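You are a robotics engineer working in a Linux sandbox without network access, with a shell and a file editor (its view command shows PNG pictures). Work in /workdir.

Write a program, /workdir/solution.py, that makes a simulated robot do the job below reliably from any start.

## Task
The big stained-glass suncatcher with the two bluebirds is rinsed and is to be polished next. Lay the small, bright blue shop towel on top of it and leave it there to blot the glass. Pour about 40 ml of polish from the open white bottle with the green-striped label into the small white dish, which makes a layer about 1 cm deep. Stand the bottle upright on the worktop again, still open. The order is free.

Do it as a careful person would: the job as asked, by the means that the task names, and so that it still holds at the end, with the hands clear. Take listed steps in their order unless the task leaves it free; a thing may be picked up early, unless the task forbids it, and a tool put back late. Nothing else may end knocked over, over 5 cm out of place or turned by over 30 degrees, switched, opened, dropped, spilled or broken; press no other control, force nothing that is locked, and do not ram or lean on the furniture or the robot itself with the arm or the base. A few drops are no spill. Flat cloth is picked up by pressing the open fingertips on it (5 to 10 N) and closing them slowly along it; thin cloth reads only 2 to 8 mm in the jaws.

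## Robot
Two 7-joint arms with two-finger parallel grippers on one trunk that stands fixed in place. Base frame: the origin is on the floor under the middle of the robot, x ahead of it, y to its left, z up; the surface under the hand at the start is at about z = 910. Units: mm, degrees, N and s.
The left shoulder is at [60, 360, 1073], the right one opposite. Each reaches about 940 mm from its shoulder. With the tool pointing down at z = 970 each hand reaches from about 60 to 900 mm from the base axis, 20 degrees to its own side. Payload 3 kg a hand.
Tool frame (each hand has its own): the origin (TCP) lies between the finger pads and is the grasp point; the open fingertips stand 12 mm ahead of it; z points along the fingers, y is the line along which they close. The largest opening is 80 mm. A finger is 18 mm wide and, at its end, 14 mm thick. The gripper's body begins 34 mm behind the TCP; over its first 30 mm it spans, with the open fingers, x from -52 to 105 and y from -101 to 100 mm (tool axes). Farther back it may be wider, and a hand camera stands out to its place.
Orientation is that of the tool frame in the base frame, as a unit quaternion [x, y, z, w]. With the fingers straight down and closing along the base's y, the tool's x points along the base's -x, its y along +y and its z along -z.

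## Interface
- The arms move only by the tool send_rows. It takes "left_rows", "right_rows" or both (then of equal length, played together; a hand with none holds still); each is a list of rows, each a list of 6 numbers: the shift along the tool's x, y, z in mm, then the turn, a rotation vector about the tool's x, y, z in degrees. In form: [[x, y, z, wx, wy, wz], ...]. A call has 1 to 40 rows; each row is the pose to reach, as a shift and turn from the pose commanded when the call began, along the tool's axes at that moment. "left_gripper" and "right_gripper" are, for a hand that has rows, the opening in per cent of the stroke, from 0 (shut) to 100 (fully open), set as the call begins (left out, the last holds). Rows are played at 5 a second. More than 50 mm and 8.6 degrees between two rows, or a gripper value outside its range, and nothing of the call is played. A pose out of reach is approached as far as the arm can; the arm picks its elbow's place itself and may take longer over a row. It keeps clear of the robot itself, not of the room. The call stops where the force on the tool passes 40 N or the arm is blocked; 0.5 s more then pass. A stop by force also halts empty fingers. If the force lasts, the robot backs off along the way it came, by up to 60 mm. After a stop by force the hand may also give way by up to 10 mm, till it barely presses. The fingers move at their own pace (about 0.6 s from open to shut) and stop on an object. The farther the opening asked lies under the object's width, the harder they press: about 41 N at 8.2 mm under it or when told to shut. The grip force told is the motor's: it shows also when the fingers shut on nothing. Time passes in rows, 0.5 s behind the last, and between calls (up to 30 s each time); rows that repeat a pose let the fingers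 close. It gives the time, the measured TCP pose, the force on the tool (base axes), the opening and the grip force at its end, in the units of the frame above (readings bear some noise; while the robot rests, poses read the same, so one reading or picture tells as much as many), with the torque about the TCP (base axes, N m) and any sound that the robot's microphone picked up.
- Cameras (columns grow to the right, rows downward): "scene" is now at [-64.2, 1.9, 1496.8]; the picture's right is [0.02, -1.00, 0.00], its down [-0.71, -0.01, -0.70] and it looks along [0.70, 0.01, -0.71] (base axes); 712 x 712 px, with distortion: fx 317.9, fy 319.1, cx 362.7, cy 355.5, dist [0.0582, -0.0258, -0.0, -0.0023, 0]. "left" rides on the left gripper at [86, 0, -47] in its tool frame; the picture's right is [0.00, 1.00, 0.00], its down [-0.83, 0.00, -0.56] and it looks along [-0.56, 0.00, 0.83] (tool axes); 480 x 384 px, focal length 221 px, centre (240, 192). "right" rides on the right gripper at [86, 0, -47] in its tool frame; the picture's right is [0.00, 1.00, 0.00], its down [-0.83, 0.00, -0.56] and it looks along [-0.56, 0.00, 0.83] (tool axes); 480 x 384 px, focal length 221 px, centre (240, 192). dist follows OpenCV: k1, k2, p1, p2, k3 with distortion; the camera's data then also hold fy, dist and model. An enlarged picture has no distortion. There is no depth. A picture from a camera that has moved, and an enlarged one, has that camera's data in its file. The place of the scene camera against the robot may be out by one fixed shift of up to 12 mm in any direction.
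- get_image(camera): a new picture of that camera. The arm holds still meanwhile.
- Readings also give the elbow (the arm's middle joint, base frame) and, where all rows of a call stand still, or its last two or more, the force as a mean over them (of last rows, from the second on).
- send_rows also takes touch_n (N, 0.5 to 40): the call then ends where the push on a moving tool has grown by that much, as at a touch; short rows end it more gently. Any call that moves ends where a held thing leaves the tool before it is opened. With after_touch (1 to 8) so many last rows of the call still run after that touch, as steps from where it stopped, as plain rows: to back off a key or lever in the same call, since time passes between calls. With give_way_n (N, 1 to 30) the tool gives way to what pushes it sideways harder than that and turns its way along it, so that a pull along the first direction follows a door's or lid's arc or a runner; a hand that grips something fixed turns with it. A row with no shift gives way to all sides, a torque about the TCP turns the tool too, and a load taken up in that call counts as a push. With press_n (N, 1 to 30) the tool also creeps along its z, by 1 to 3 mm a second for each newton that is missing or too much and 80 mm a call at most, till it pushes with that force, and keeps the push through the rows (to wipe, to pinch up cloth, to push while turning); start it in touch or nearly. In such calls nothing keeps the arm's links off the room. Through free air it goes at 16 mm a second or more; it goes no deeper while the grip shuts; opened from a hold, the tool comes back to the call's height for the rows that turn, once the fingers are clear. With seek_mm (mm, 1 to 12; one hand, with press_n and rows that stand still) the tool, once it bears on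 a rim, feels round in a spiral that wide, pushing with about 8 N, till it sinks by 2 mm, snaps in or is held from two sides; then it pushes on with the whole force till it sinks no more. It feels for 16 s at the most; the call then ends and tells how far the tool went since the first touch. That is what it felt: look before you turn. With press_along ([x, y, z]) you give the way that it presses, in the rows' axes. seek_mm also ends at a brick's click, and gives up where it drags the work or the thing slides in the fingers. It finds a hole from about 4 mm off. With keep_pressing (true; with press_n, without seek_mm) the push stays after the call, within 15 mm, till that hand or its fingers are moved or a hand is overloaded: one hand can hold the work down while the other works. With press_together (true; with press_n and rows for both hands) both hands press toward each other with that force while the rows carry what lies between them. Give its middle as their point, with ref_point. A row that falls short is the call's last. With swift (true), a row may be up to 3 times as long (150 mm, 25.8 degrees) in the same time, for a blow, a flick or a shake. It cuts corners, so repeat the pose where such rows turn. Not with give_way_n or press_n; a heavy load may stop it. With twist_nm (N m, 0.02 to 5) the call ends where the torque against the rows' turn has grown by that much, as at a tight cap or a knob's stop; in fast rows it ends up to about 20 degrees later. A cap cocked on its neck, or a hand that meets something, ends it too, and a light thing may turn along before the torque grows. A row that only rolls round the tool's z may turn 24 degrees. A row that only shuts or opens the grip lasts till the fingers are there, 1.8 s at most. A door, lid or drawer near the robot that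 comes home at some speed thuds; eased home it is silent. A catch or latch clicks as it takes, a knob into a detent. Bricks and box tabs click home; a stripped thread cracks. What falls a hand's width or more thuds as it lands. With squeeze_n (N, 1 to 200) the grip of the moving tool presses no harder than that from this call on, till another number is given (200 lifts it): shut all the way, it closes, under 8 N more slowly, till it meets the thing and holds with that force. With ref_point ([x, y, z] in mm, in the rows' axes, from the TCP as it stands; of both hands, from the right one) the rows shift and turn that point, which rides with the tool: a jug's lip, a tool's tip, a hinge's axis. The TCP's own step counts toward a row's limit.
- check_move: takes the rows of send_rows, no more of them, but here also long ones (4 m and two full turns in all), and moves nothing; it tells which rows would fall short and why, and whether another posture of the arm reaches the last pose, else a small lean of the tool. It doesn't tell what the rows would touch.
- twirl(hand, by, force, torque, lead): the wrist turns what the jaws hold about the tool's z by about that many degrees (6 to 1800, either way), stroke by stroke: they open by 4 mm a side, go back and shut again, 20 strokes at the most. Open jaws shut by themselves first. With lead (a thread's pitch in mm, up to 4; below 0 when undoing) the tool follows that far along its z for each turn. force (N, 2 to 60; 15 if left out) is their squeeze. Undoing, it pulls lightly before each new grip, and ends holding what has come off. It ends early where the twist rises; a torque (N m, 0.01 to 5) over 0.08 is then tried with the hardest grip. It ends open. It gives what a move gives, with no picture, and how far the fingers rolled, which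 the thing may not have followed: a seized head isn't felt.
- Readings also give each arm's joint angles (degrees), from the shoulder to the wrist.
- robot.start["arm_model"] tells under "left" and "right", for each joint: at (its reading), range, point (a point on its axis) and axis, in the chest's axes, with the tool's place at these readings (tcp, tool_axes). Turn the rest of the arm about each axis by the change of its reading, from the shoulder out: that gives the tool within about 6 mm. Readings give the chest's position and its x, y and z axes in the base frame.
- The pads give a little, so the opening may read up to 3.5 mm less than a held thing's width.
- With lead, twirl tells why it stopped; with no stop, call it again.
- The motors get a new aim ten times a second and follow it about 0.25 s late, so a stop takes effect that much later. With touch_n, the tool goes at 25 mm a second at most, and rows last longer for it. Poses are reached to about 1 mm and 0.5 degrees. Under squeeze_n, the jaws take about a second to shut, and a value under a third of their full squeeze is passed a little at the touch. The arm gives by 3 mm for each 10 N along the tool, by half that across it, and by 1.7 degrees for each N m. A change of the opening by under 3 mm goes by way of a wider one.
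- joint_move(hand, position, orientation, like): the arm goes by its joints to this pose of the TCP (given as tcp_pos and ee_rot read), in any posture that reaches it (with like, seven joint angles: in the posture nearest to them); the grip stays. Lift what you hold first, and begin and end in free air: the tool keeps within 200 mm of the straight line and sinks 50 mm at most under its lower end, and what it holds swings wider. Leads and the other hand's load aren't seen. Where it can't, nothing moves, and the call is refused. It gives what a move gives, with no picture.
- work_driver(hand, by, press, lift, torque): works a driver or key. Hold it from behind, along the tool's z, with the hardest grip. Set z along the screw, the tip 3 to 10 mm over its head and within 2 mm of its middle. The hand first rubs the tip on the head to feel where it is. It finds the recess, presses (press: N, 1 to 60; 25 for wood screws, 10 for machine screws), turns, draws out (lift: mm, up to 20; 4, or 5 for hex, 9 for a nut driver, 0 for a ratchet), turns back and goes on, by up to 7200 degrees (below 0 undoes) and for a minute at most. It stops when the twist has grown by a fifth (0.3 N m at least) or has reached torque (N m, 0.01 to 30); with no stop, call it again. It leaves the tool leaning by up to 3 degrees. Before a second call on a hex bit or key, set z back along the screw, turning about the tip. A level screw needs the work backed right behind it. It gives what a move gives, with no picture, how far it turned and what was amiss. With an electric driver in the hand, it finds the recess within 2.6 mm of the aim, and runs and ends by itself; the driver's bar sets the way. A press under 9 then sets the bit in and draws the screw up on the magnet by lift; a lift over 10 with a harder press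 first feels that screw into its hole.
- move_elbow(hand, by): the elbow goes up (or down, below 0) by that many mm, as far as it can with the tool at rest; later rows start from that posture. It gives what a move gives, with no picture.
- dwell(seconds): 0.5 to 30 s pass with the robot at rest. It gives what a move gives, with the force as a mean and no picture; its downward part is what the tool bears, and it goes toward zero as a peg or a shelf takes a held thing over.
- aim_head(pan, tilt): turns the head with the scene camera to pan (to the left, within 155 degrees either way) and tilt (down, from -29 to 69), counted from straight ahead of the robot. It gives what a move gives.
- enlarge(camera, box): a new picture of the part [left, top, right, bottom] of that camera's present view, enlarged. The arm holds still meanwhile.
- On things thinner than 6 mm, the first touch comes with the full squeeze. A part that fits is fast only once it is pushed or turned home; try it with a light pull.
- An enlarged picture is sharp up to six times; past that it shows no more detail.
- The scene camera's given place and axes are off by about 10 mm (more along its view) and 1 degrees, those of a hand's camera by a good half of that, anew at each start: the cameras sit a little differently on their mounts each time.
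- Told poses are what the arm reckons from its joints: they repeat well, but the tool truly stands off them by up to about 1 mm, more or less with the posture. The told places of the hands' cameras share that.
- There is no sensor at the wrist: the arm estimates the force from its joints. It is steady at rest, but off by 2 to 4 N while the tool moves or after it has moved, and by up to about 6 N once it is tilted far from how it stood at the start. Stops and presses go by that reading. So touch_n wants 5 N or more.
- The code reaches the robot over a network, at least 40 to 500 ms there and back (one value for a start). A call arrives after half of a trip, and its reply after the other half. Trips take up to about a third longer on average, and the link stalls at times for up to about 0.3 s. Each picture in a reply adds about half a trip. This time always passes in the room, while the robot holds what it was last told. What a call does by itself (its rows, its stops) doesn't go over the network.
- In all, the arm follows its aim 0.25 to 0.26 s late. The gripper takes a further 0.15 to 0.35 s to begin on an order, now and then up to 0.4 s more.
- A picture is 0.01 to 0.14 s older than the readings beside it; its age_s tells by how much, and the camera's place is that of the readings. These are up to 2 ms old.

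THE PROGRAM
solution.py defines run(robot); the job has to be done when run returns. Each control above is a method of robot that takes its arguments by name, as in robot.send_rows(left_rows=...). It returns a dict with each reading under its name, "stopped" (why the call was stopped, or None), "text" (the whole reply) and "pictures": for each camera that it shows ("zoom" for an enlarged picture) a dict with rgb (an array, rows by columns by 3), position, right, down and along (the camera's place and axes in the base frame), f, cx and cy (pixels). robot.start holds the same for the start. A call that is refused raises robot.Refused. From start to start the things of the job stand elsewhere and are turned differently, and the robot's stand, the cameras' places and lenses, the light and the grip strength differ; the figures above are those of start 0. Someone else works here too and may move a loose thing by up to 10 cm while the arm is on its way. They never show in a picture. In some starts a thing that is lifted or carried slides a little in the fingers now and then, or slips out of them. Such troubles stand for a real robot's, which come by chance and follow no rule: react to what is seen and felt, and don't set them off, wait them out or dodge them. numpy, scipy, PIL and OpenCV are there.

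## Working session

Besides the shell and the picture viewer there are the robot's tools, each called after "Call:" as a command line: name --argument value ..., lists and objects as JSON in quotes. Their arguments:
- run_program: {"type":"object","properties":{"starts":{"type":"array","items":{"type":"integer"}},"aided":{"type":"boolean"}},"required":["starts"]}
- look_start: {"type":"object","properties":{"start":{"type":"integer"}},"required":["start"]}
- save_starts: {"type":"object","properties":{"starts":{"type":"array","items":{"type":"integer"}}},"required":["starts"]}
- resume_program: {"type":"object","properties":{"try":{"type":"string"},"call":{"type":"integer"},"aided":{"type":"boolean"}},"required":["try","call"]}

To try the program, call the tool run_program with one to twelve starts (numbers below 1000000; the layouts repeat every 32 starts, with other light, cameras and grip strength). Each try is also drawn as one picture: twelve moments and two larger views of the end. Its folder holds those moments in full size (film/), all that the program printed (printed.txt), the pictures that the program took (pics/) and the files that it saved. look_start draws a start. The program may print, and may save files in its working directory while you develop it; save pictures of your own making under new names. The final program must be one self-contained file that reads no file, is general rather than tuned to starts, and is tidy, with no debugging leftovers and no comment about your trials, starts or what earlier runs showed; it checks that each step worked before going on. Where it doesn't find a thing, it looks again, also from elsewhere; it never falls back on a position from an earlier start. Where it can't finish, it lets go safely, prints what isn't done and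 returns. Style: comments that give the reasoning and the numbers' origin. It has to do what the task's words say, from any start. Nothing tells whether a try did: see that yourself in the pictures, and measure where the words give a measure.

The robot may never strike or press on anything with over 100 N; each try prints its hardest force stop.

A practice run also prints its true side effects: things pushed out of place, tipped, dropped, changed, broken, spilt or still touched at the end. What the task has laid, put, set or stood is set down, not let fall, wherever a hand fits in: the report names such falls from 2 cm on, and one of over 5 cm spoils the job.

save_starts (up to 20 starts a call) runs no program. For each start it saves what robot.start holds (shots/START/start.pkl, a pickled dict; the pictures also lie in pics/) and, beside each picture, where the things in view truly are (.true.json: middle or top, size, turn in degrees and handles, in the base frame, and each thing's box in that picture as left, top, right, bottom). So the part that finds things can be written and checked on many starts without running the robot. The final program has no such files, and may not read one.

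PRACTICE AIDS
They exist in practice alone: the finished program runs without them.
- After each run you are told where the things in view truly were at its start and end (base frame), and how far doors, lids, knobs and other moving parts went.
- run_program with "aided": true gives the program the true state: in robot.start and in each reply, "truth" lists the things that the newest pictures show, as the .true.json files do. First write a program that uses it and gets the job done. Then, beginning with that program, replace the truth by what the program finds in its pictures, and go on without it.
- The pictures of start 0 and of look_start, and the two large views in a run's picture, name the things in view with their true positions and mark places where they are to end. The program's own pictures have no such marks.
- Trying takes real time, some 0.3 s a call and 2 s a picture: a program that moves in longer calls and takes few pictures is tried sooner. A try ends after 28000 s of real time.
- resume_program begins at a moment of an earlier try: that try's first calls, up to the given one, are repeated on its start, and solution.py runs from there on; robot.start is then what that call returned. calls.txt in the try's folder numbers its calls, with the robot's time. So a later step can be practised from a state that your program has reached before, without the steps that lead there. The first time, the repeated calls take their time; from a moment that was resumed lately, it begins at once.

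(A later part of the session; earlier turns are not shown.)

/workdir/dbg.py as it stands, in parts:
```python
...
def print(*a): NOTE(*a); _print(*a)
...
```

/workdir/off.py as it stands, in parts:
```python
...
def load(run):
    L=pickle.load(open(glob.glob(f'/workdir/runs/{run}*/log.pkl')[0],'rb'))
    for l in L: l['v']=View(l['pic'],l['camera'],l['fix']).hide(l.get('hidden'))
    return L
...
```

```bash
cd /workdir && cat src/30_see.py src/40_plan.py
```

```text
# ---------------------------------------------------------------- finding things

# The bottle and the dish, as measured in calibrated close-ups.
BOTTLE_R, BOTTLE_H, BODY_H = 26.0, 148.0, 100.0
NECK_R, MOUTH_R = 12.6, 11.2     # outside and inside
RING_R, RING_H = 15.5, 131.3     # the green ring under the neck
DISH_R, DISH_H = 45.0, 46.0
DISH_FLOOR, DISH_INNER_R, DISH_FLUTES = 6.2, 39.3, 36


def ramp(value, low, high):
    return np.clip((value - low) / (high - low), 0, 1).astype(np.float32)


def colour_maps(view):
    """Per pixel, from 0 to 1: label green, and anything but the brown granite (blue over red is
    about 0.35 on it and 0.9 on white). Ratios, and differences of the logarithm "light", do not
    depend on the exposure. "shade" is the light on pale things only, and so free of speckles."""
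    r, g, b = np.moveaxis(cv2.GaussianBlur(view.rgb, None, 0.7) + 6, -1, 0)
    green = ramp((g - r) / (g + r), 0.0, 0.25) * ramp(g / b, 0.85, 1.0)
    pale, light = ramp(b / r, 0.45, 0.75) * ramp(r + g + b, 70, 130), np.log(b)
    return {"green": green, "pale": pale, "light": light, "shade": np.where(pale > 0.5, light, np.float32("nan"))}


def arc(colour, radius, height, first, last, inward, upward=0.0):
    """An edge on a round thing, from angle first to last (0 faces the camera). The colour lies
    on its side toward (inward, upward) and not on the other."""
    return colour, np.array([(radius, height, a, -inward, upward) for a in np.linspace(first, last, 16)])


def flanks(colour, radius, low, high):
    return colour, np.array([(radius, z, a, -1, 0) for z in np.linspace(low, high, 8) for a in (-82, 82)])


RING_EDGES = [arc("green", RING_R, RING_H, -90, 90, 1), arc("green", NECK_R, RING_H + 1.5, -55, 55, -1)]
MOUTH_EDGES = RING_EDGES + [arc("light", MOUTH_R, BOTTLE_H, 60, 300, -1)]
HELD_EDGES = RING_EDGES + [arc("light", MOUTH_R, BOTTLE_H, 90, 270, -1), arc("light", MOUTH_R, BOTTLE_H, -90, 90, -1),
                           arc("light", NECK_R + 0.3, BOTTLE_H, 60, 300, 1)]
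BODY_EDGES = [flanks("pale", BOTTLE_R, 5, 100), arc("pale", BOTTLE_R - 0.5, 2, -70, 70, 1),
              arc("green", BOTTLE_R, 95, -65, 65, 0, -1), arc("green", BOTTLE_R, 81, -65, 65, 0, 1)]
BOTTLE_EDGES = MOUTH_EDGES + BODY_EDGES
# Glare can make the granite as white as the dish; the inner edge of its rim shows regardless.
RIM_EDGES = [arc("shade", 41.0, 44.5, first, first + 70, -1) for first in (50, 145, 240)]
DISH_EDGES = (RIM_EDGES + [arc("light", DISH_R, DISH_H - 1, first, first + 70, 1) for first in (70, 145, 220)]
              + [arc("pale", DISH_R, DISH_H - 1, 70, 290, 1), arc("pale", 41.5, 1, -70, 70, 1)])
BELOW_EDGES = [edge for first in (0, 180) for edge in (arc("pale", DISH_R, DISH_H - 1, first, first + 170, 1),
                                                       arc("shade", 41.0, 44.5, first, first + 170, -1))]


def edge_scores(view, maps, edges, feet, axis, reach):
    """How well a round thing standing on each of the feet explains the picture: the mean colour
    step over its edges, taken reach mm to either side. No point counts for more than 1, so a
    few strong edges cannot outvote the rest; points that are out of sight count as 0."""
    axis = np.broadcast_to(axis, feet.shape)[:, None]
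    toward = view.place - feet[:, None]
    toward = unit(toward - axis * (toward * axis).sum(-1, keepdims=True))
    across = np.cross(axis, toward)
    total = 0
    for colour, table in edges:
        radius, height, angle, outward, upward = table.T[:, :, None]
        out = toward * np.cos(np.radians(angle)) + across * np.sin(np.radians(angle))
        points, step = feet[:, None] + radius * out + height * axis, reach * (outward * out + upward * axis)
        contrast = view.sample(maps[colour], points + step) - view.sample(maps[colour], points - step)
        total = total + np.tanh(2 * np.nan_to_num(contrast)).mean(1)
    return total / len(edges)


def standing_places(view, edges, middle, half):
    """The likeliest places (best first, with their scores) of a round thing on the worktop."""
    maps = colour_maps(view)
    grid = level_grid(middle, half, 5.0, TOP)
    scores = np.array([edge_scores(view, maps, edges, row, UP, 5.0) for row in grid], np.float32)
    peaks = scores == cv2.dilate(scores, np.ones((13, 13), np.uint8))
    order = np.argsort(-scores[peaks])[:4]
    return list(zip(grid[peaks][order], scores[peaks][order]))


def settle(view, edges, place, half):
    """Place, within about half of the one given, where the edges fit best, and that fit."""
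    maps = colour_maps(view)
    pixel = view.depth(place + 60 * UP) / view.matrix[0, 0]
    fits = []
    for span, step, reach in ((half, 2.0, 3.0), (3.0, 0.5, 1.5), (1.0, 0.2, 0.5)):
        feet = level_grid(place, span, step, TOP).reshape(-1, 3)
        scores = edge_scores(view, maps, edges, feet, UP, max(reach, 1.2 * pixel))
        place = feet[scores.argmax()]
        fits.append(scores.max())
    return place, fits[1]


def neck_slide(view, place, axes):
    """How far the held bottle has slid (the arguments of Hold) when the tool has this pose, and
    how well that fits. It may also sit a little to one side, between the pads."""
    maps = colour_maps(view)

    def fit(hold, offsets, reach):
        feet = place + (hold.foot + offsets @ [hold.axis, hold.front, [0, 1, 0]]) @ axes.T
        return edge_scores(view, maps, HELD_EDGES, feet, axes @ hold.axis, reach)

    def refine(lean, offset):
        up, forward, side = turn([0, 0, lean]) @ offset          # from the leaning bottle's axes
        x = np.array([up, forward, lean, side])
        for reach in (1.0, 0.6, 0.3):
            simplex = x + np.eye(5, 4) * [reach, reach, 5 * reach, reach]
            best = minimize(lambda x: -fit(Hold(*x[:3]), np.array([[0, 0, x[3]]]), reach)[0], x,
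                            method="Nelder-Mead", options={"initial_simplex": simplex, "xatol": 0.02})
            x = best.x
        return x[:3], -best.fun

    offsets, leans = np.mgrid[-36:6:1.5, -18:18:1.0, -2:3:1.0].reshape(3, -1).T, np.arange(-15, 16, 3.0)
    scores = np.array([fit(Hold(lean=lean), offsets, 0.8) for lean in leans])
    # The mouth's inner and outer edges can be mixed up, so the three likeliest leans are refined.
    return max((refine(leans[k], offsets[scores[k].argmax()]) for k in np.argsort(-scores.max(1))[:3]),
               key=lambda result: result[1])


def ring_pixels(view):
    """Which pixels show green on the held bottle, the part that the view hides."""
    return np.isnan(view.rgb[..., 0]) & (colour_maps(View(view.picture, view.camera))["green"] > 0.5)


def polish_depth(view, dish):
    """Depth of the layer in the dish, read on its far wall, unrolled in steps of 0.1 mm. The polish
    is lighter than the fluted wall and meets it in a zigzag, 2 mm from tip to tip."""
    depths, angles = np.arange(-5, 26, 0.1), np.arange(-70, 70.1, 0.5)
    wall = dish + DISH_INNER_R * heading(azimuth_of(dish - view.place) + angles)
    strip = view.sample(colour_maps(view)["light"], wall + (DISH_FLOOR + depths[:, None, None]) * UP)
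    seen = np.isfinite(strip).all(0)
    if seen.sum() < 80:                              # four flutes
        raise Trouble("the dish's far wall is hidden")
    strip, flutes = strip[:, seen], np.exp(1j * DISH_FLUTES * np.radians(angles[seen]))

    def wave(values):
        return (values - gaussian_filter1d(values, 10, axis=1)) @ flutes

    # At the zigzag the light both steps and waves with the flutes; shadows and glints do only one.
    step = -gaussian_filter1d(strip, 8, axis=0, order=1).mean(1)
    rough = depths[np.argmax(step * np.abs(gaussian_filter1d(wave(strip), 4)))]
    # A shadow on the polish draws that up to 2 mm too low. The true middle is where the wave of
    # the edge flips from the lower tips to the upper ones; tanh makes dim edges count like bright.
    edge = np.tanh(120 * gaussian_filter1d(strip, 3, axis=0, order=1))
    flip = gaussian_filter1d(np.abs(gaussian_filter1d(wave(edge), 5, order=1)), 5)
    return depths[np.argmax(flip * (np.abs(depths - rough - 1) < 1.6))]


def from_above(view, middle, half, z, step=2.0):
    """The view redrawn as a map of the level plane at z: its points, and red, green and blue."""
    grid = level_grid(middle, half, step, z)
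    rgb = np.nan_to_num(view.sample(cv2.GaussianBlur(view.rgb, None, 0.6), grid))
    return grid, np.moveaxis(rgb + 4, -1, 0)


def blobs(mask, grid):
    """Points of each connected patch of the mask, largest first."""
    count, labels = cv2.connectedComponents(mask.astype(np.uint8), connectivity=4)
    return sorted((grid[labels == k] for k in range(1, count)), key=len, reverse=True)


class Towel:
    """Outline of the towel as seen from above."""

    def __init__(self, points, step):
        self.points, self.area = points, len(points) * step ** 2
        self.middle = points.mean(0)


def find_towel(view, middle, half, z):
    """The largest patch of bright sky blue, if it has a towel's size. The wings of the birds and
    the towel's mirror image in the wall are under half as bright, the blue bowl has less green."""
    grid, (r, g, b) = from_above(view, middle, half, z)
    blue = (b > 1.6 * r) & (b > 1.1 * g) & (g > 0.42 * b) & (g > 1.25 * r)
    if blue.sum() < 500:
        return None
    mask = (blue & (b > 0.5 * np.percentile(b[blue], 90))).astype(np.uint8)
    mask = cv2.morphologyEx(mask, cv2.MORPH_CLOSE, np.ones((3, 3), np.uint8))
    found = blobs(cv2.morphologyEx(mask, cv2.MORPH_OPEN, np.ones((7, 7), np.uint8)), grid)
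    towel = Towel(found[0], 2.0) if found else None
    return towel if towel and 6000 < towel.area < 45000 else None


def find_heart(view, middle, half, z, birds=2):
    """The red heart between the bluebirds' beaks, which is the suncatcher's middle: a small red
    patch with dark blue glass on opposite sides of it, or on one side if one bird may be hidden."""
    grid, (r, g, b) = from_above(view, middle, half, z)
    navy = grid[(b > 1.4 * r) & (b > 1.15 * g) & (b > 16)]
    best, best_score = None, 800.0
    for patch in blobs((r > 2.4 * g) & (r > 1.8 * b) & (b > 0.8 * g) & (r > 40), grid):
        if not 100 < 4 * len(patch) < 1200:          # it measures about 28 by 28 mm
            continue
        offsets = navy - patch.mean(0)
        offsets = offsets[np.abs(np.linalg.norm(offsets, axis=1) - 135) < 65]
        areas = 4.0 * (offsets @ circle(1, 12).T > 70).sum(0)
        score = (np.minimum(areas, np.roll(areas, 6)) if birds == 2 else areas).max()
        if score > best_score:
            best, best_score = patch.mean(0), score
    return best


def outline(foot, radius, height):
    """Points round an upright cylinder, for framing a close-up."""
    return np.concatenate([foot + circle(radius, 12), foot + circle(radius, 12) + height * UP])


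# ---------------------------------------------------------------- planning the pour

GRIP_H = 83.0        # above the foot: on the straight body, with the camera clear of the mouth
GRIP_PITCH = 15.0    # steeper, the bottle's shoulder would meet the gripper's body
CARRY_H = 24.0       # under the foot while carrying: low, yet over the 16 mm cap
STAND_OFF = 92.0     # from the dish's middle to the upright bottle: both radii and 20 mm
# Stations (back, up) of the hand on its way to the bottle; at the first it clears the bottle
# even when it swings.
STATIONS = ((90, 240), (90, 130), (90, 10), (45, 10), (0, 0))
LOOK_TILT = 30.0     # at this tilt the camera sees over the mouth into the dish
MOST_TILT = 92.0     # a little past level; the bottle's belly then keeps only about 40 ml


class Hold:
    """How the bottle sits in the hand, in tool axes. The pads leave it three ways to slide: its
    ring goes up and forward, and it leans forward about the ring."""

    def __init__(self, up=0.0, forward=0.0, lean=0.0):
        front, _, axis = tool_axes(0, GRIP_PITCH)
        ring = (1 + forward) * front + (RING_H - GRIP_H + up) * axis
        self.up = up
        self.pitch = GRIP_PITCH - lean               # of the tool, when the bottle is upright
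        self.front, _, self.axis = tool_axes(0, self.pitch)
        self.foot = ring - RING_H * self.axis
        self.lip = self.foot + BOTTLE_H * self.axis + NECK_R * self.front

    def is_firm(self):
        """Whether the 18 mm pads still lie on the straight body, near its middle line; beside it
        the bottle goes on creeping."""
        height, ahead = -self.foot @ self.axis, self.foot @ self.front
        return height < BODY_H - 9 and abs(ahead - 1) < 3.5 and abs(self.pitch - GRIP_PITCH) < 3

    def outline(self):
        """Points round the upper part of the bottle, 1 mm outside it."""
        round_it = circle(1, 24) @ [self.front, [0, 1, 0], self.axis]
        return np.concatenate([self.foot + (radius + 1) * round_it + height * self.axis for radius, height in
                               ((NECK_R, BOTTLE_H), (RING_R, RING_H), (BOTTLE_R, BODY_H), (BOTTLE_R, 0))])

    def upright(self, foot, azimuth):
        """Tool pose that holds the bottle upright with its foot there."""
        axes = tool_axes(azimuth, self.pitch)
        return foot - axes @ self.foot, axes

    def tilted(self, dish, azimuth, tilt):
        """Tool pose that holds the bottle tilted toward the dish. The lip first draws back to let
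        the camera see, then comes in to 7 mm short of the middle, as a slow stream falls nearly
        straight. It sinks as far as the foot's edge allows, and at most to where the bottle's
        belly is 12 mm over the rim."""
        axes, a = tool_axes(azimuth, self.pitch + tilt), np.radians(tilt)
        height = max(CARRY_H + BOTTLE_H * np.cos(a) + (BOTTLE_R - NECK_R) * np.sin(a), DISH_H + 32)
        short = np.interp(tilt, [0, LOOK_TILT, 60], [STAND_OFF - NECK_R, 100, 7])
        return at_height(dish, TOP + height) - short * heading(azimuth) - axes @ self.lip, axes

    def carried(self, bottle, dish, grasp, pour, share):
        """Tool pose at a share of the way from the bottle's place to beside the dish: straight up
        to the circle of STAND_OFF round the dish, then along it."""
        away = (bottle - dish) * [1, 1, 0]
        round_by = wrap(pour + 180 - azimuth_of(away))
        free = np.degrees(np.arccos(min(STAND_OFF / np.linalg.norm(away), 1)))
        first = np.clip(round_by, -free, free)
        join = STAND_OFF * heading(azimuth_of(away) + first)
        line = np.linalg.norm(join - away, axis=-1) + 1e-6
        gone = share * (line + STAND_OFF * np.radians(np.abs(round_by - first)))
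        along = np.sign(round_by) * np.degrees(np.maximum(gone - line, 0) / STAND_OFF)
        place = (STAND_OFF * heading(azimuth_of(away) + first + along)
                 + (away - join) * np.maximum(1 - gone / line, 0)[..., None])
        return self.upright(at_height(dish + place, TOP + CARRY_H), grasp + share * (pour - grasp))

    def station(self, bottle, azimuth, back, up):
        return self.upright(at_height(bottle, TOP + up) - back * heading(azimuth), azimuth)

    def whole_way(self, bottle, dish, grasp, pour):
        """Tool poses from the first station to the steepest tilt that a pour may need."""
        stations = sorted(STATIONS + ((90, 185), (90, 70)), reverse=True)
        return ([self.station(bottle, grasp, *s) for s in stations]
                + [self.carried(bottle, dish, grasp, pour, s) for s in np.linspace(0, 1, 13)]
                + [self.tilted(dish, pour, t) for t in (*range(10, 90, 10), MOST_TILT)])


def parked(arm):
    """Pose and posture out of the way: high, to the side, and short of the tap."""
    return arm.posture(np.array([380.0, arm.side * 620.0, 1330.0]), 180, 90)


def room_gap(balls, radii):
    """Gap to the worktop, to the row of things along the back wall (they begin 780 mm out) and
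    to the tap's side of the sink (from 560 mm out, over 340 mm to the right)."""
    x, y, z = np.moveaxis(balls, -1, 0)
    return (np.minimum.reduce([np.maximum(z - TOP, 220 - x), 780 - x, np.maximum(560 - x, y + 340)]) - radii).min(1)


def dish_gap(place, axes, dish):
    """Gap from the dish to the gripper's body, a ball of 52 mm that reaches below the rim when the
    bottle stands. It may have to be stood down anywhere, so the hand is taken as lowered."""
    body = place - 47 * axes[..., 2] - dish
    beside = np.linalg.norm(body[..., :2], axis=-1) - DISH_R
    above = np.maximum(body[..., 2] - CARRY_H, GRIP_H + 12) - DISH_H
    return np.hypot(np.maximum(beside, 0), above) - 52


def plan_pours(arms, hand, bottle, dish):
    """Ways (score, hand, grasp azimuth, pour azimuth, first posture) to do the pour with this
    hand, best first. Each is followed backward from the pour, where the tool points down and a
    posture is easy to guess. The score is the smallest margin on the way, 1 being ample."""
    arm, other = arms[hand], arms[HANDS[hand == "left"]]
    pour, swing, swivel = (g.ravel() for g in np.meshgrid(
        np.arange(-180, 180, 15.0), np.arange(-90, 91, 18.0), np.arange(-60, 61, 20.0)))
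    grasp = pour + swing
    way = Hold().whole_way(bottle, dish, grasp, pour)[::-1]
    q, reached = arm.follow(arm.seed(dish, pour, swivel), *way[0], 25)
    other_balls, radii = other.balls(parked(other)[2]), Arm.RADII
    dish_ball = at_height(dish, TOP + 10)[None, None]
    score = np.where(reached, 1.2, -9.0)
    for place, axes in way:
        live = np.flatnonzero(score > -0.5)
        if not len(live):
            return []
        new, reached = arm.follow(q[live], place[live], axes[live])
        balls = arm.balls(new)
        score[live] = np.minimum.reduce([
            score[live], np.where(reached, 9, -9), arm.joint_room(new) / 25,
            2 - np.abs(new - q[live]).max(1) / 20,                       # no whip near a singular posture
            (balls[:, 5:7, 2].mean(1) - arm.shoulder[2]) / 120,          # elbow up
            room_gap(balls[:, 5:12], radii[5:12]) / 50,
            gap_between(balls[:, 7:], radii[7:], balls[:, :5], radii[:5]) / 70,
            gap_between(balls[:, 5:], radii[5:], other_balls, radii) / 70,
            dish_gap(place[live], axes[live], dish) / 8,
            0.6 + gap_between(balls[:, 8:14], radii[8:14], dish_ball, np.array([DISH_R])) / 30])
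        q[live] = new
    # Among equals: little turning, and the bottle not carried out over the worktop's front edge.
    nearest = np.min([(place + axes @ Hold().foot)[:, 0] for place, axes in way[10:23]], 0)
    score -= np.abs(swing) / 600 + np.maximum(min(bottle[0], dish[0], 330) - nearest, 0) / 300
    return [(score[k], hand, grasp[k], pour[k], q[k]) for k in np.argsort(-score)[:40] if score[k] > -0.5]
```

```bash
cd /workdir && cat src/60_job.py src/70_towel.py src/90_run.py build.py inj.py dbg.py; ls runs/029_start170 runs/029_start170/pics | head -250 | tr '\n' ' '
```

```text
# ---------------------------------------------------------------- the job

class Bench:
    """What both tasks share: parking, camera checks and looking round."""

    def __init__(self, robot):
        self.rig = Rig(robot)
        self.checked = set()         # cameras whose mount has been measured
        self.home = set(HANDS)       # hands pointing down as at first, from where rows lead anywhere

    def go_home(self, hand):
        """High, back from the wall, and pointing down with the camera toward the robot."""
        rig, arm = self.rig, self.rig.arms[hand]
        if hand in self.home:
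            place, axes = rig.pose(hand)
            rig.move(hand, (np.array([min(place[0], 430), place[1], max(place[2], 1260)]), axes))
        else:
            rig.swing(hand, *arm.posture(np.array([400.0, arm.side * 170.0, 1280.0]), 180, 90))
            self.home.add(hand)

    def park(self, *hands):
        for hand in hands:
            place, axes, _ = parked(self.rig.arms[hand])
            if np.linalg.norm(self.rig.pose(hand)[0] - place) > 10:
                self.go_home(hand)
                self.rig.move(hand, (place, axes), grip=100)

    def aim(self, hand, target, azimuth, pitch, height):
        """Point the hand's camera at the target from that height over the worktop."""
        axes = tool_axes(azimuth, pitch)
        along = axes @ CAMERA_ALONG
        self.rig.move(hand, (target + along * (TOP + height - target[2]) / along[2] - axes @ CAMERA_AT, axes))
        return self.rig.look(hand)

    def take_up(self, hand):
        """Make this the working hand: the other one parked, this one's camera measured, and with
        the first the scene camera. A mount may be out by 10 mm, more than the grips allow."""
        rig, side = self.rig, self.rig.arms[hand].side
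        self.park(HANDS[hand == "left"])
        if hand not in self.checked:
            self.park(hand)
            middle = np.array([450.0, 190.0 + side * 110, TOP])
            scene = rig.close_up(rig.look("scene"), level_grid(middle, 240, 240, TOP))
            # Turns show the mount's shift across the view, heights the shift along it, steps its roll.
            shots = ((0, -40, 0, 60, 400), (0, 60, 70, 72, 300), (0, -60, -70, 72, 300), (90, 0, 0, 88, 265))
            views = [self.aim(hand, middle + [dx, side * dy, 0], 180 + side * turned, pitch, height)
                     for dx, dy, turned, pitch, height in shots]
            rig.fix[hand], scene_fix = fit_mounts(views, scene, middle)
            NOTE("fix", hand, rig.fix[hand], scene_fix)
            if "scene" not in self.checked:
                rig.fix["scene"] = scene_fix
            self.checked.update((hand, "scene"))
        self.go_home(hand)

    def search(self, name, finder, spots):
        """Ask the finder in the scene camera's view, then in the hands' views of the spots."""
        if "scene" not in self.checked:
            self.take_up("right")
        self.park(*HANDS)
        found = finder(self.rig.look("scene"))
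        for x, y in spots:
            if found is None:
                hand = HANDS[y < 100]
                self.take_up(hand)
                found = finder(self.aim(hand, np.array([x, y, TOP]), 180, 60 if x < 600 else 95, 380))
        if found is None:
            raise Trouble(f"the {name} was not found")
        return found


class Blotting:
    """Pinch the towel near its front edge and drape it over the suncatcher, with the right hand,
    which is on the sink's side."""

    NAME = "laying the towel on the suncatcher"
    HAND = "right"
    GLASS = TOP + 15.0               # the suncatcher's top
    READY = np.array([500.0, -170.0, 1230.0])

    def __init__(self, bench):
        self.bench, self.rig = bench, bench.rig
        self.heart = self.towel = None
        self.axes = None             # of the tool, while the hand is out at this task

    def go(self, place, **how):
        return self.rig.move(self.HAND, (place, self.axes), **how)

    def is_done(self):
        """Look for both things. Does the towel, of 140 by 160 mm, lie at least 40 % open, with
        the heart inside its edges?"""
        bench, middle = self.bench, np.array([700.0, -100.0, TOP])
        spots = ((700, -200), (800, 50), (500, -100))
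        self.towel = bench.search("towel", lambda view: find_towel(view, middle, 400, self.GLASS), spots)
        if self.heart is None:
            self.heart = bench.search("suncatcher", lambda view: find_heart(view, middle, 400, self.GLASS), spots)
        else:
            bench.park(*HANDS)
            self.sight_heart(self.rig.look("scene"))
        NOTE("done?", self.towel.middle, self.towel.area, self.heart)
        return self.towel.area > 9000 and np.linalg.norm(self.towel.middle - self.heart) < 55

    def reach_out(self):
        """Leaning forward keeps the wrist off the back wall and adds reach. Where less will do, the
        wrist stays bent, and so free to turn, over the nearer suncatcher."""
        arm = self.rig.arms[self.HAND]
        # The wrist is 225 mm behind the TCP, and the arm is stretched with it 720 mm from the
        # shoulder. Flatter than 52 degrees, the gripper's body comes within 10 mm of the worktop.
        pitches = np.arange(52, 73, 2.0)
        wrists = self.pinch_point() - 225 * tool_axes(0, pitches)[..., 2]
        pitch = max(pitches[np.linalg.norm(wrists - arm.shoulder, axis=1) < 695], default=pitches[0])
        self.bench.take_up(self.HAND)
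        self.bench.home.discard(self.HAND)
        self.rig.swing(self.HAND, *arm.posture(self.READY, 0, pitch))
        self.axes = tool_axes(0, pitch)

    def sight_heart(self, view):
        """Take the heart's place from this view; False if the towel hides it."""
        heart = find_heart(view, self.heart, 230, self.GLASS, birds=1)
        NOTE("heart", heart)
        if heart is not None:
            self.heart = heart
        return heart is not None

    def sight_towel(self):
        self.towel = find_towel(KEEP(self, "towel", self.rig.look(self.HAND)), self.towel.middle, 300, TOP + 12)
        if self.towel is None:
            raise Trouble("the towel is not where it was")
        NOTE("towel", self.towel.middle, self.towel.area)

    def pinch_point(self):
        """20 mm inside the front edge and 20 mm right of the middle, away from the cup beside it;
        but not on the suncatcher's right half, which hangs over the sink and might tip."""
        points, y = self.towel.points, self.towel.middle[1] - 20
        y = max(y, min(self.heart[1] + 30, np.percentile(points[:, 1], 85)))
        return np.array([np.percentile(points[np.abs(points[:, 1] - y) < 15, 0], 1) + 20, y, TOP])

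    def pick_up(self):
        """Pinch a fold and lift it. Returns the pinch's offset from the towel's middle."""
        rig = self.rig
        self.go(at_height(self.towel.middle, TOP + 200) - [100, 0, 0])
        self.sight_towel()
        for _ in range(3):
            pinch = self.pinch_point()
            # An opening of 44 mm gathers a ridge that is stiff enough to hold the cloth out level.
            self.go(pinch + [-20, 0, 120], grip=55)
            self.sight_towel()
            if np.linalg.norm(self.pinch_point() - pinch) < 15:
                break
        pinch = self.pinch_point()
        self.go(pinch + 55 * UP, mm=20)
        # The force reading drifts as the arm moves, so a touch above the cloth is tried again.
        for _ in range(3):
            if not self.go(pinch + 6 * UP, mm=5, touch=6) or rig.pose(self.HAND)[0][2] < TOP + 40:
                break
        NOTE("touch", rig.pose(self.HAND)[0])
        rig.grip(self.HAND, 0)
        place = rig.pose(self.HAND)[0]
        for by, mm in (([-5, 0, 40], 8), ([-30, 0, 100], 12), ([-60, 0, 150], 15)):
            self.go(place + by, mm=mm)
        self.check_pinch()
        return (pinch - self.towel.middle) * [1, 1, 0]

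    def check_pinch(self):
        NOTE("pinch", self.rig.opening(self.HAND))
        if self.rig.opening(self.HAND) < 0.8:        # the fold reads about 2 mm
            raise Trouble("the towel is not in the fingers")

    def lay(self, offset):
        """The fold leaves a flap hanging on each side. Sweeping to the right as the long left one
        lands, then back for the short one, spreads both. The cloth ends 10 mm short of the pinch."""
        rig = self.rig
        # From 150 mm to the left the camera sees the heart past the hanging cloth; from 100 mm
        # more, also if the suncatcher has been moved that way.
        for y in (150, 250):
            self.go(at_height(self.heart + offset, self.GLASS) + [10, y, 150], mm=15)
            if self.sight_heart(KEEP(self, "heart", rig.look(self.HAND))):
                break
        end = at_height(self.heart + offset, self.GLASS) + [10, 0, 0]
        self.go(end + [0, 55, 150], mm=15)
        self.check_pinch()
        for y, z in ((55, 110), (50, 85), (15, 65), (-15, 50)):
            self.go(end + [0, y, z], mm=8)
        self.go(end + 22 * UP, mm=5, touch=6)
        rig.grip(self.HAND, 45)
        self.go(end + [-25, 0, 70], mm=8)

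    def withdraw(self):
        """Open, draw back and up, and go home."""
        if self.axes is not None:
            place = self.rig.pose(self.HAND)[0]
            self.go(np.array([place[0] - 30, place[1], max(place[2], TOP + 200)]), grip=100)
            self.go(self.READY)
            self.axes = None
            self.bench.go_home(self.HAND)

    def attempt(self):
        self.reach_out()
        self.lay(self.pick_up())


def persist(task, tries=5):
    """Work at a task until a fresh look shows it done, letting go and drawing back after each try."""
    for left in range(tries, -1, -1):
        try:
            try:
                if task.is_done():
                    return True
                if left:
                    task.attempt()
            finally:
                task.withdraw()
        except Trouble as why:
            print(f"While {task.NAME}: {why}.")
    return False


def run(robot):
    bench = Bench(robot)
    towel, polish = Blotting(bench), Pouring(bench)
    persist(towel)
    # The towel is looked at again at the end, since it has to stay where it is.
    for task in (polish, towel):
        print("Done:" if persist(task) else "NOT DONE:", task.NAME)
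    print(f"The dish holds about {polish.poured:.0f} ml.")
    if polish.poured > 1.25 * polish.WANTED:
        print("NOT DONE: that is more polish than was asked for.")
    try:
        bench.park(*HANDS)
    except Trouble as why:
        print(f"While parking: {why}.")
import glob,re,sys
s=''.join(open(f).read() for f in sorted(glob.glob('/workdir/src/*.py')))
if sys.argv[1]=='debug':
    open('/workdir/solution.py','w').write(s+open('/workdir/dbg.py').read()); sys.exit()
s=re.sub(r'(?m)^ *NOTE\(.*\n','',s)
s=re.sub(r'(?m)^ *KEEP\(.*\n','',s)
while True:
    m=re.search(r'KEEP\(self, "\w+", ',s)
    if not m: break
    d,i=1,m.end()
    while d: d+={'(':1,')':-1}.get(s[i],0); i+=1
    s=s[:m.start()]+s[m.end():i-1]+s[i:]
s=re.sub(r'\n{4,}','\n\n\n',s)
s=re.sub(r'(?<=[^\n])\n\n(# -{20})',r'\n\n\n\1',s)
s=re.sub(r'slide, fit = (neck_slide.*)\n +return slide, fit',r'return \1',s)
assert not re.search('NOTE|KEEP|TRUE|truth',s)
open(sys.argv[2],'w').write(s)

_R=[None]
_bd,_pd=Blotting.is_done,Pouring.is_done
def _b(self):
    r=_bd(self)
    if not hasattr(self,'inj'):
        self.inj=1; _R[0]=np.random.default_rng(int(abs(self.rig.robot.start['right_tcp_pos'][0]*10)))
        a,b=_R[0].uniform(110,270),_R[0].uniform(0,360)
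        self.towel=Towel(self.towel.points+95*heading(a),2.0); self.heart=self.heart+95*heading(b); NOTE('INJ towel/heart',round(a),round(b))
    return r
def _p(self):
    r=_pd(self)
    if not hasattr(self,'inj'):
        self.inj=1; a=azimuth_of(self.bottle-self.dish)+_R[0].uniform(-80,80); self.bottle=self.bottle+90*heading(a); NOTE('INJ bottle',round(a))
    elif self.inj==1:
        self.inj=2; a=azimuth_of(self.dish-self.bottle)+_R[0].uniform(-90,90); self.dish=self.dish+90*heading(a); NOTE('INJ dish',round(a))
    return r
Blotting.is_done,Pouring.is_done=_b,_p


import pickle
_LOG=[]
def truth(rig,name):
    return next((t for t in rig.read.get('truth',[]) if t['name']==name),None)
def KEEP(task,tag,view,**k):
    rig=task.rig
    _LOG.append(dict(tag=tag,pic=view.picture,camera=view.camera,fix=rig.fix[view.camera].copy(),hidden=view.hidden,dish=getattr(task,'dish',None),read={a:b for a,b in rig.read.items() if a not in('pictures','text','arm_model')},**k))
    return view
def TRUE(task):
    t=truth(task.rig,'polish bottle')
    if not t: return ''
    pl,ax=task.rig.pose(task.hand); f,_,a=tool_axes(0,GRIP_PITCH); c=ax.T@(np.array(t['centre'])-pl)
    return 'true mid up/fwd %.1f %.1f tilt %s vs %.1f'%(c@a+GRIP_H-74,c@f-1,t.get('tilt'),np.degrees(np.arccos(np.clip((ax@a)[2],-1,1))))
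np.set_printoptions(precision=1,suppress=True,linewidth=170)
_F=[]
def NOTE(*a): _F.append(' '.join(str(x) for x in a))
_print=print
def print(*a): NOTE(*a); _print(*a)
_run=run
def run(robot):
    try: _run(robot)
    finally:
        pickle.dump(_LOG,open('log.pkl','wb')); open('notes.txt','w').write('\n'.join(_F)+'\n')
        _print(*[l[:28].replace('GAUGE ','') for l in _F if l.startswith(('GAUGE','plan'))],sep=' | ')
runs/029_start170: calls.txt film film.png pics printed.txt solution.py  runs/029_start170/pics: 000_left.json 000_left.png 000_right.json 000_right.png 000_scene.json 000_scene.png 006_scene.json 006_scene.png 007_zoom.json 007_zoom.png 010_right.json 010_right.png 012_right.json 012_right.png 015_right.json 015_right.png 017_right.json 017_right.png 023_scene.json 023_scene.png 024_scene.json 024_scene.png 029_right.json 029_right.png 031_right.json 031_right.png 034_right.json 034_right.png 036_right.json 036_right.png 047_right.json 047_right.png 065_scene.json 065_scene.png 066_scene.json 066_scene.png 067_scene.json 067_scene.png 068_zoom.json 068_zoom.png 069_scene.json 069_scene.png 070_zoom.json 070_zoom.png 078_right.json 078_right.png 079_zoom.json 079_zoom.png 081_right.json 081_right.png 082_zoom.json 082_zoom.png 083_zoom.json 083_zoom.png 086_right.json 086_right.png 087_zoom.json 087_zoom.png 089_right.json 089_right.png 090_zoom.json 090_zoom.png 092_right.json 092_right.png 096_right.json 096_right.png 098_right.json 098_right.png 099_scene.json 099_scene.png 100_zoom.json 100_zoom.png 102_right.json 102_right.png 103_scene.json 103_scene.png 104_zoom.json 104_zoom.png 106_right.json 106_right.png 107_scene.json 107_scene.png 108_zoom.json 108_zoom.png 110_right.json 110_right.png 111_scene.json 111_scene.png 112_zoom.json 112_zoom.png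 114_right.json 114_right.png 118_right.json 118_right.png 119_right.json 119_right.png 120_zoom.json 120_zoom.png 121_zoom.json 121_zoom.png 124_right.json 124_right.png 126_right.json 126_right.png 128_right.json 128_right.png 130_right.json 130_right.png 132_right.json 132_right.png 135_right.json 135_right.png 137_right.json 137_right.png 139_right.json 139_right.png 141_right.json 141_right.png 143_right.json 143_right.png 147_right.json 147_right.png 148_right.json 148_right.png 149_zoom.json 149_zoom.png 150_zoom.json 150_zoom.png 153_right.json 153_right.png 155_right.json 155_right.png 158_right.json 158_right.png 161_right.json 161_right.png 166_right.json 166_right.png 167_zoom.json 167_zoom.png 170_right.json 170_right.png 173_right.json 173_right.png 175_right.json 175_right.png 178_right.json 178_right.png 179_zoom.json 179_zoom.png 180_zoom.json 180_zoom.png 183_right.json 183_right.png 186_right.json 186_right.png 189_right.json 189_right.png 193_right.json 193_right.png 196_right.json 196_right.png 
```

```bash
cd /workdir && cat mont.py; cd runs/029_start170/pics; python - <<'E'
from PIL import Image, ImageDraw
names=['143_right','147_right','148_right','149_zoom','150_zoom','153_right','155_right','158_right','161_right','166_right','167_zoom','170_right','173_right','175_right','178_right','179_zoom']
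W,H=480,384
im=Image.new('RGB',(W*4,H*4))
for k,n in enumerate(names):
    a=Image.open(n+'.png').convert('RGB'); a.thumbnail((W,H)); 
    ImageDraw.Draw(a).text((5,5),n,fill=(255,255,0))
    im.paste(a,((k%4)*W,(k//4)*H))
im.save('/workdir/v/m170.png')
E
cat 155_right.json | head -40
```

```text
import sys,cv2,numpy as np
def mont(files,out,cols,crop=None,scale=1):
    ims=[]
    for f in files:
        im=cv2.imread(f)
        if crop: im=im[crop[1]:crop[3],crop[0]:crop[2]]
        if scale!=1: im=cv2.resize(im,None,fx=scale,fy=scale,interpolation=cv2.INTER_CUBIC if scale>1 else cv2.INTER_AREA)
        ims.append(im)
    h=max(i.shape[0] for i in ims); w=max(i.shape[1] for i in ims)
    rows=(len(ims)+cols-1)//cols
    M=np.zeros((rows*h,cols*w,3),np.uint8)
    for k,i in enumerate(ims): M[k//cols*h:k//cols*h+i.shape[0],k%cols*w:k%cols*w+i.shape[1]]=i
    cv2.imwrite(out,M)
if __name__=='__main__':
    mont(sys.argv[4:],sys.argv[1],int(sys.argv[2]),scale=float(sys.argv[3]))
{"position": [322.6, 360.8, 1033.6], "right": [0.4972, 0.8676, 0.0022], "down": [0.717, -0.4124, 0.5621], "along": [0.4886, -0.2779, -0.8271], "f": 220.8, "cx": 240.0, "cy": 192.0, "age_s": 0.041}
```

View /workdir/v/m170.png

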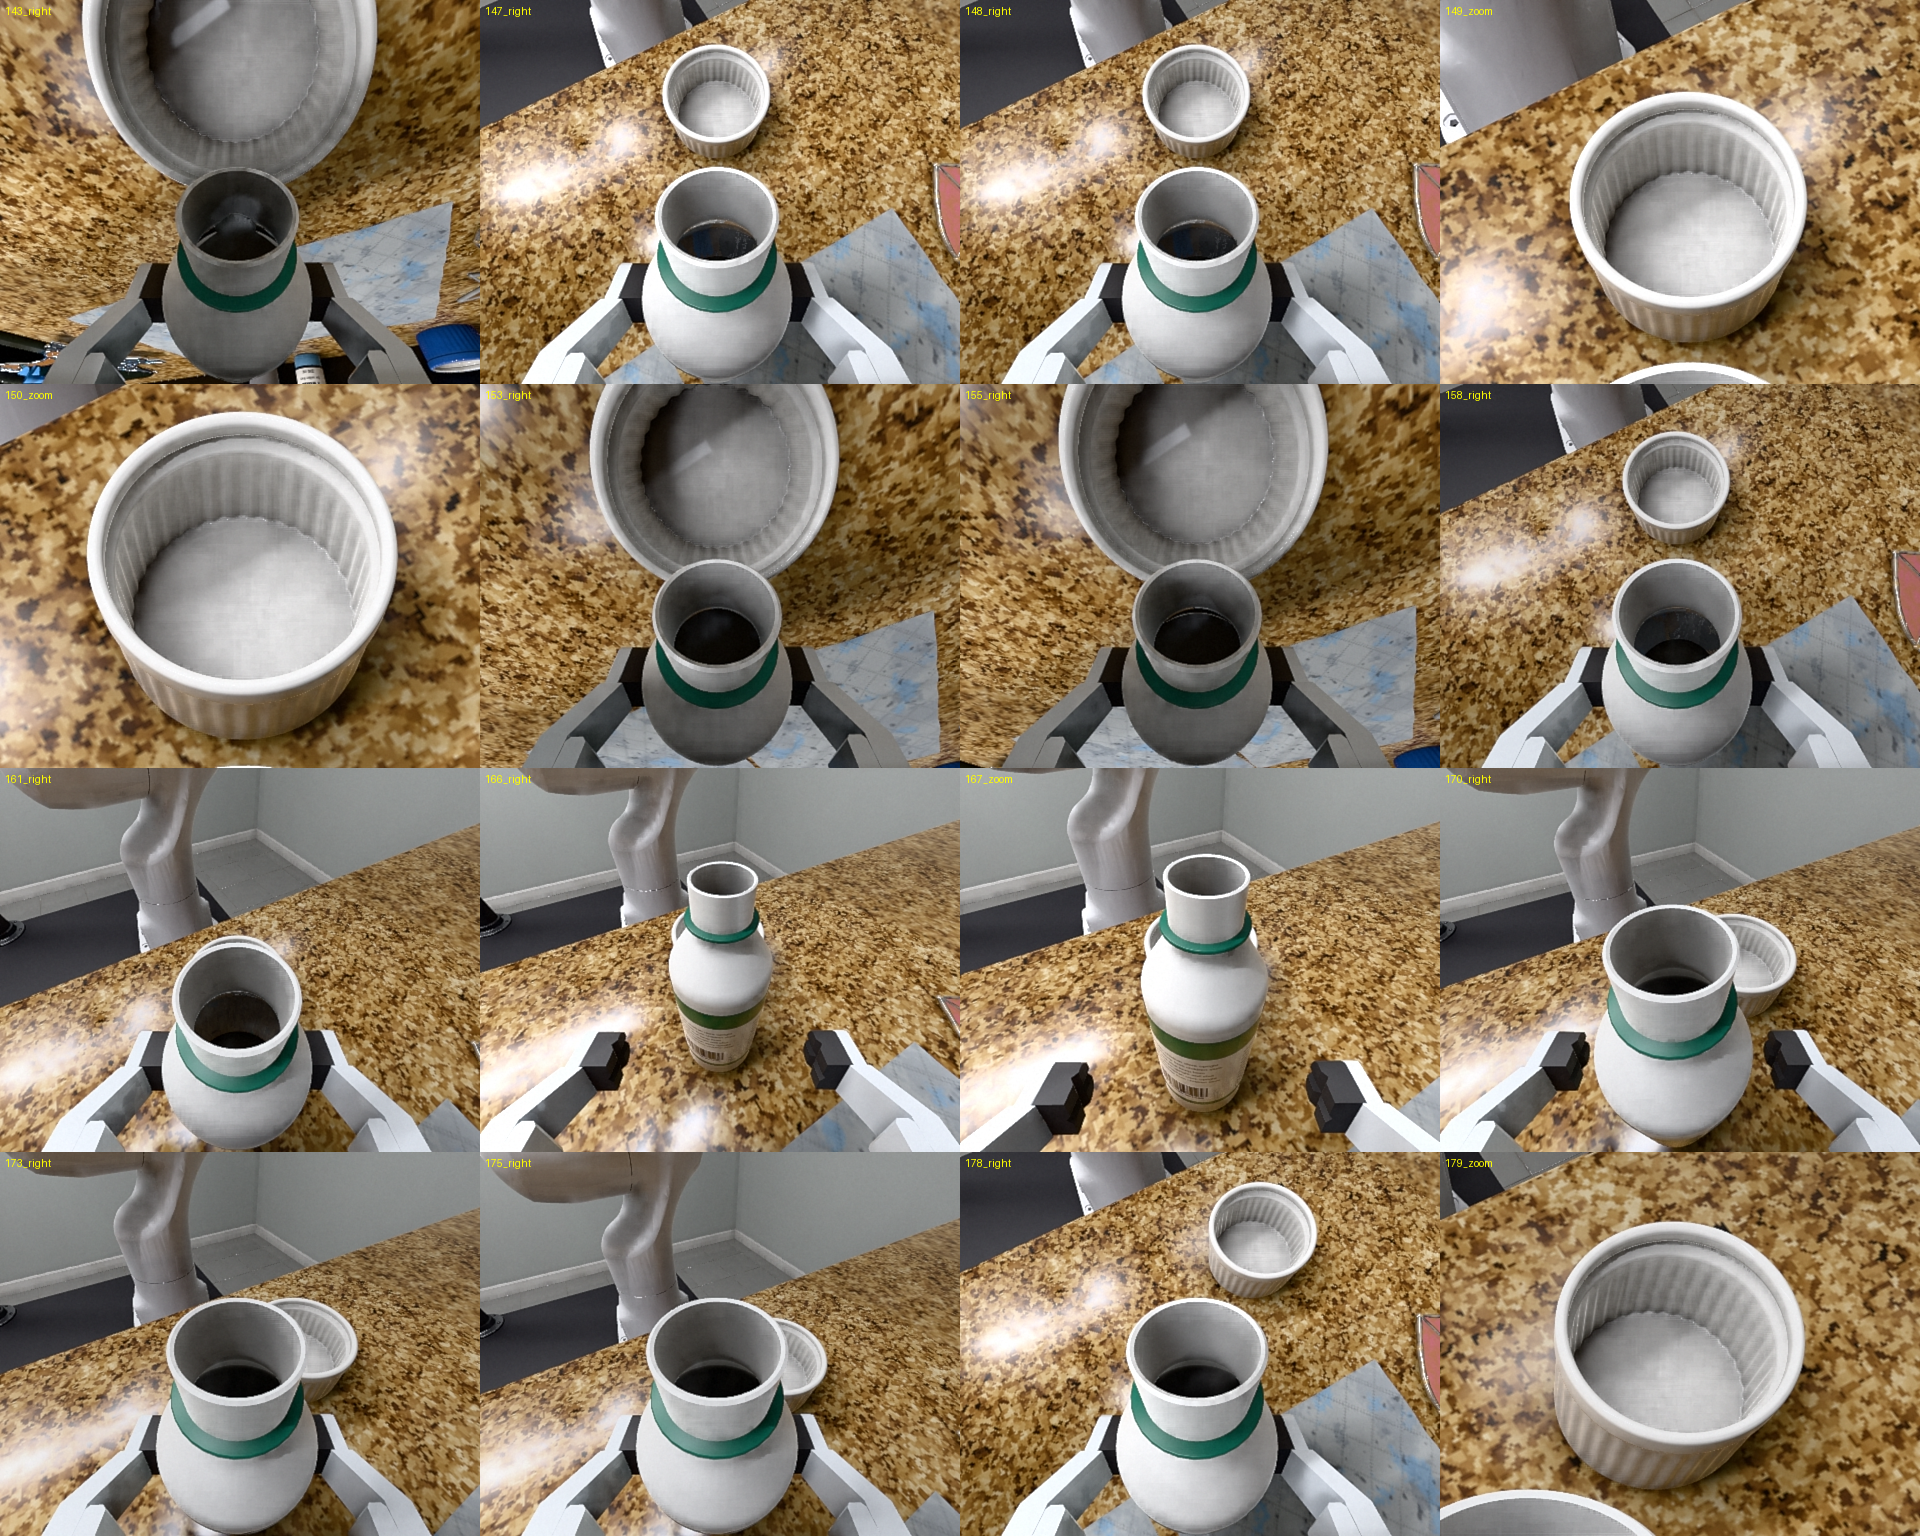

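```bash
cd /workdir && cat off.py t21.py; ls shots | tr '\n' ' '; python - <<'E'
import pickle,numpy as np
s=pickle.load(open('shots/10/start.pkl','rb'))
for h in ('left','right'):
    m=s['arm_model'][h]; print(h, m['point'], m['range'], m['tcp'])
E
```

```text
import glob,pickle,cv2,numpy as np
exec(''.join(open(f).read() for f in sorted(glob.glob('/workdir/src/*.py'))))
np.set_printoptions(precision=2,suppress=True,linewidth=170)
def NOTE(*a): print(*a)
def load(run):
    L=pickle.load(open(glob.glob(f'/workdir/runs/{run}*/log.pkl')[0],'rb'))
    for l in L: l['v']=View(l['pic'],l['camera'],l['fix']).hide(l.get('hidden'))
    return L
def bgr(v): return cv2.cvtColor(v.picture['rgb'],cv2.COLOR_RGB2BGR).copy()
def draw(im,v,pts,col=(0,0,255),s=1):
    for u in v.project(pts).reshape(-1,2): cv2.circle(im,tuple(int(x) for x in np.round(((u+.5)*s-.5)*16)),12,col,-1,cv2.LINE_AA,4)
    return im
def KEEP(t,tag,v,**k): return v
from off import *
import json
np.set_printoptions(precision=0,suppress=True,linewidth=150)
for s in range(32):
    st=pickle.load(open(f'shots/{s}/start.pkl','rb')); T={t['name']:t for t in json.load(open(f'shots/{s}/pics/000_scene.true.json'))['things']}
    B=at_height(T['polish bottle']['centre'],TOP);D=at_height(T['polish dish']['centre'],TOP); edge=T['granite worktop']['top'][0]-352.5
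    arms={h:Arm(st,h) for h in HANDS}
    p=max((p for h in HANDS for p in plan_pours(arms,h,B,D)),key=lambda p:p[0])
    h=Hold(); F=np.array([ (lambda pa: pa[0]+pa[1]@h.foot)(h.carried(B,D,p[2],p[3],np.array(x))) for x in np.linspace(0,1,21)])
    pl,ax=h.tilted(D,p[3],30); f30=pl+ax@h.foot
    print(s,'B',B[:2]-[edge,0],'D',D[:2]-[edge,0],'%.2f'%p[0],p[1],p[2],p[3],'min',F[:,0].min()-edge,'end',round(F[-1,0]-edge),'len %.0f'%np.linalg.norm(np.diff(F,axis=0),axis=1).sum())
0 1 10 11 12 13 14 15 16 17 18 19 2 20 21 22 23 24 25 26 27 28 29 3 30 31 4 5 6 7 8 9 left [[60.0, 360.0, 0.0], [60.0, 360.0, 0.0], [-27.0, 349.7, 303.6], [51.3, 361.8, 326.5], [439.6, 421.0, 322.9], [439.6, 421.0, 322.9], [526.6, 434.1, 215.8]] [[-164.0, 164.0], [-99.0, 99.0], [-164.0, 164.0], [6.0, 174.0], [-164.0, 164.0], [-33.0, 179.0], [-209.0, 119.0]] [526.6, 434.1, 115.8]
right [[60.0, -360.0, 0.0], [60.0, -360.0, 0.0], [75.9, -353.2, 315.5], [147.2, -311.9, 311.0], [478.1, -120.8, 401.8], [478.1, -120.8, 401.8], [554.3, -76.7, 294.8]] [[-164.0, 164.0], [-99.0, 99.0], [-164.0, 164.0], [6.0, 174.0], [-164.0, 164.0], [-33.0, 179.0], [-209.0, 119.0]] [554.3, -76.7, 194.8]
```

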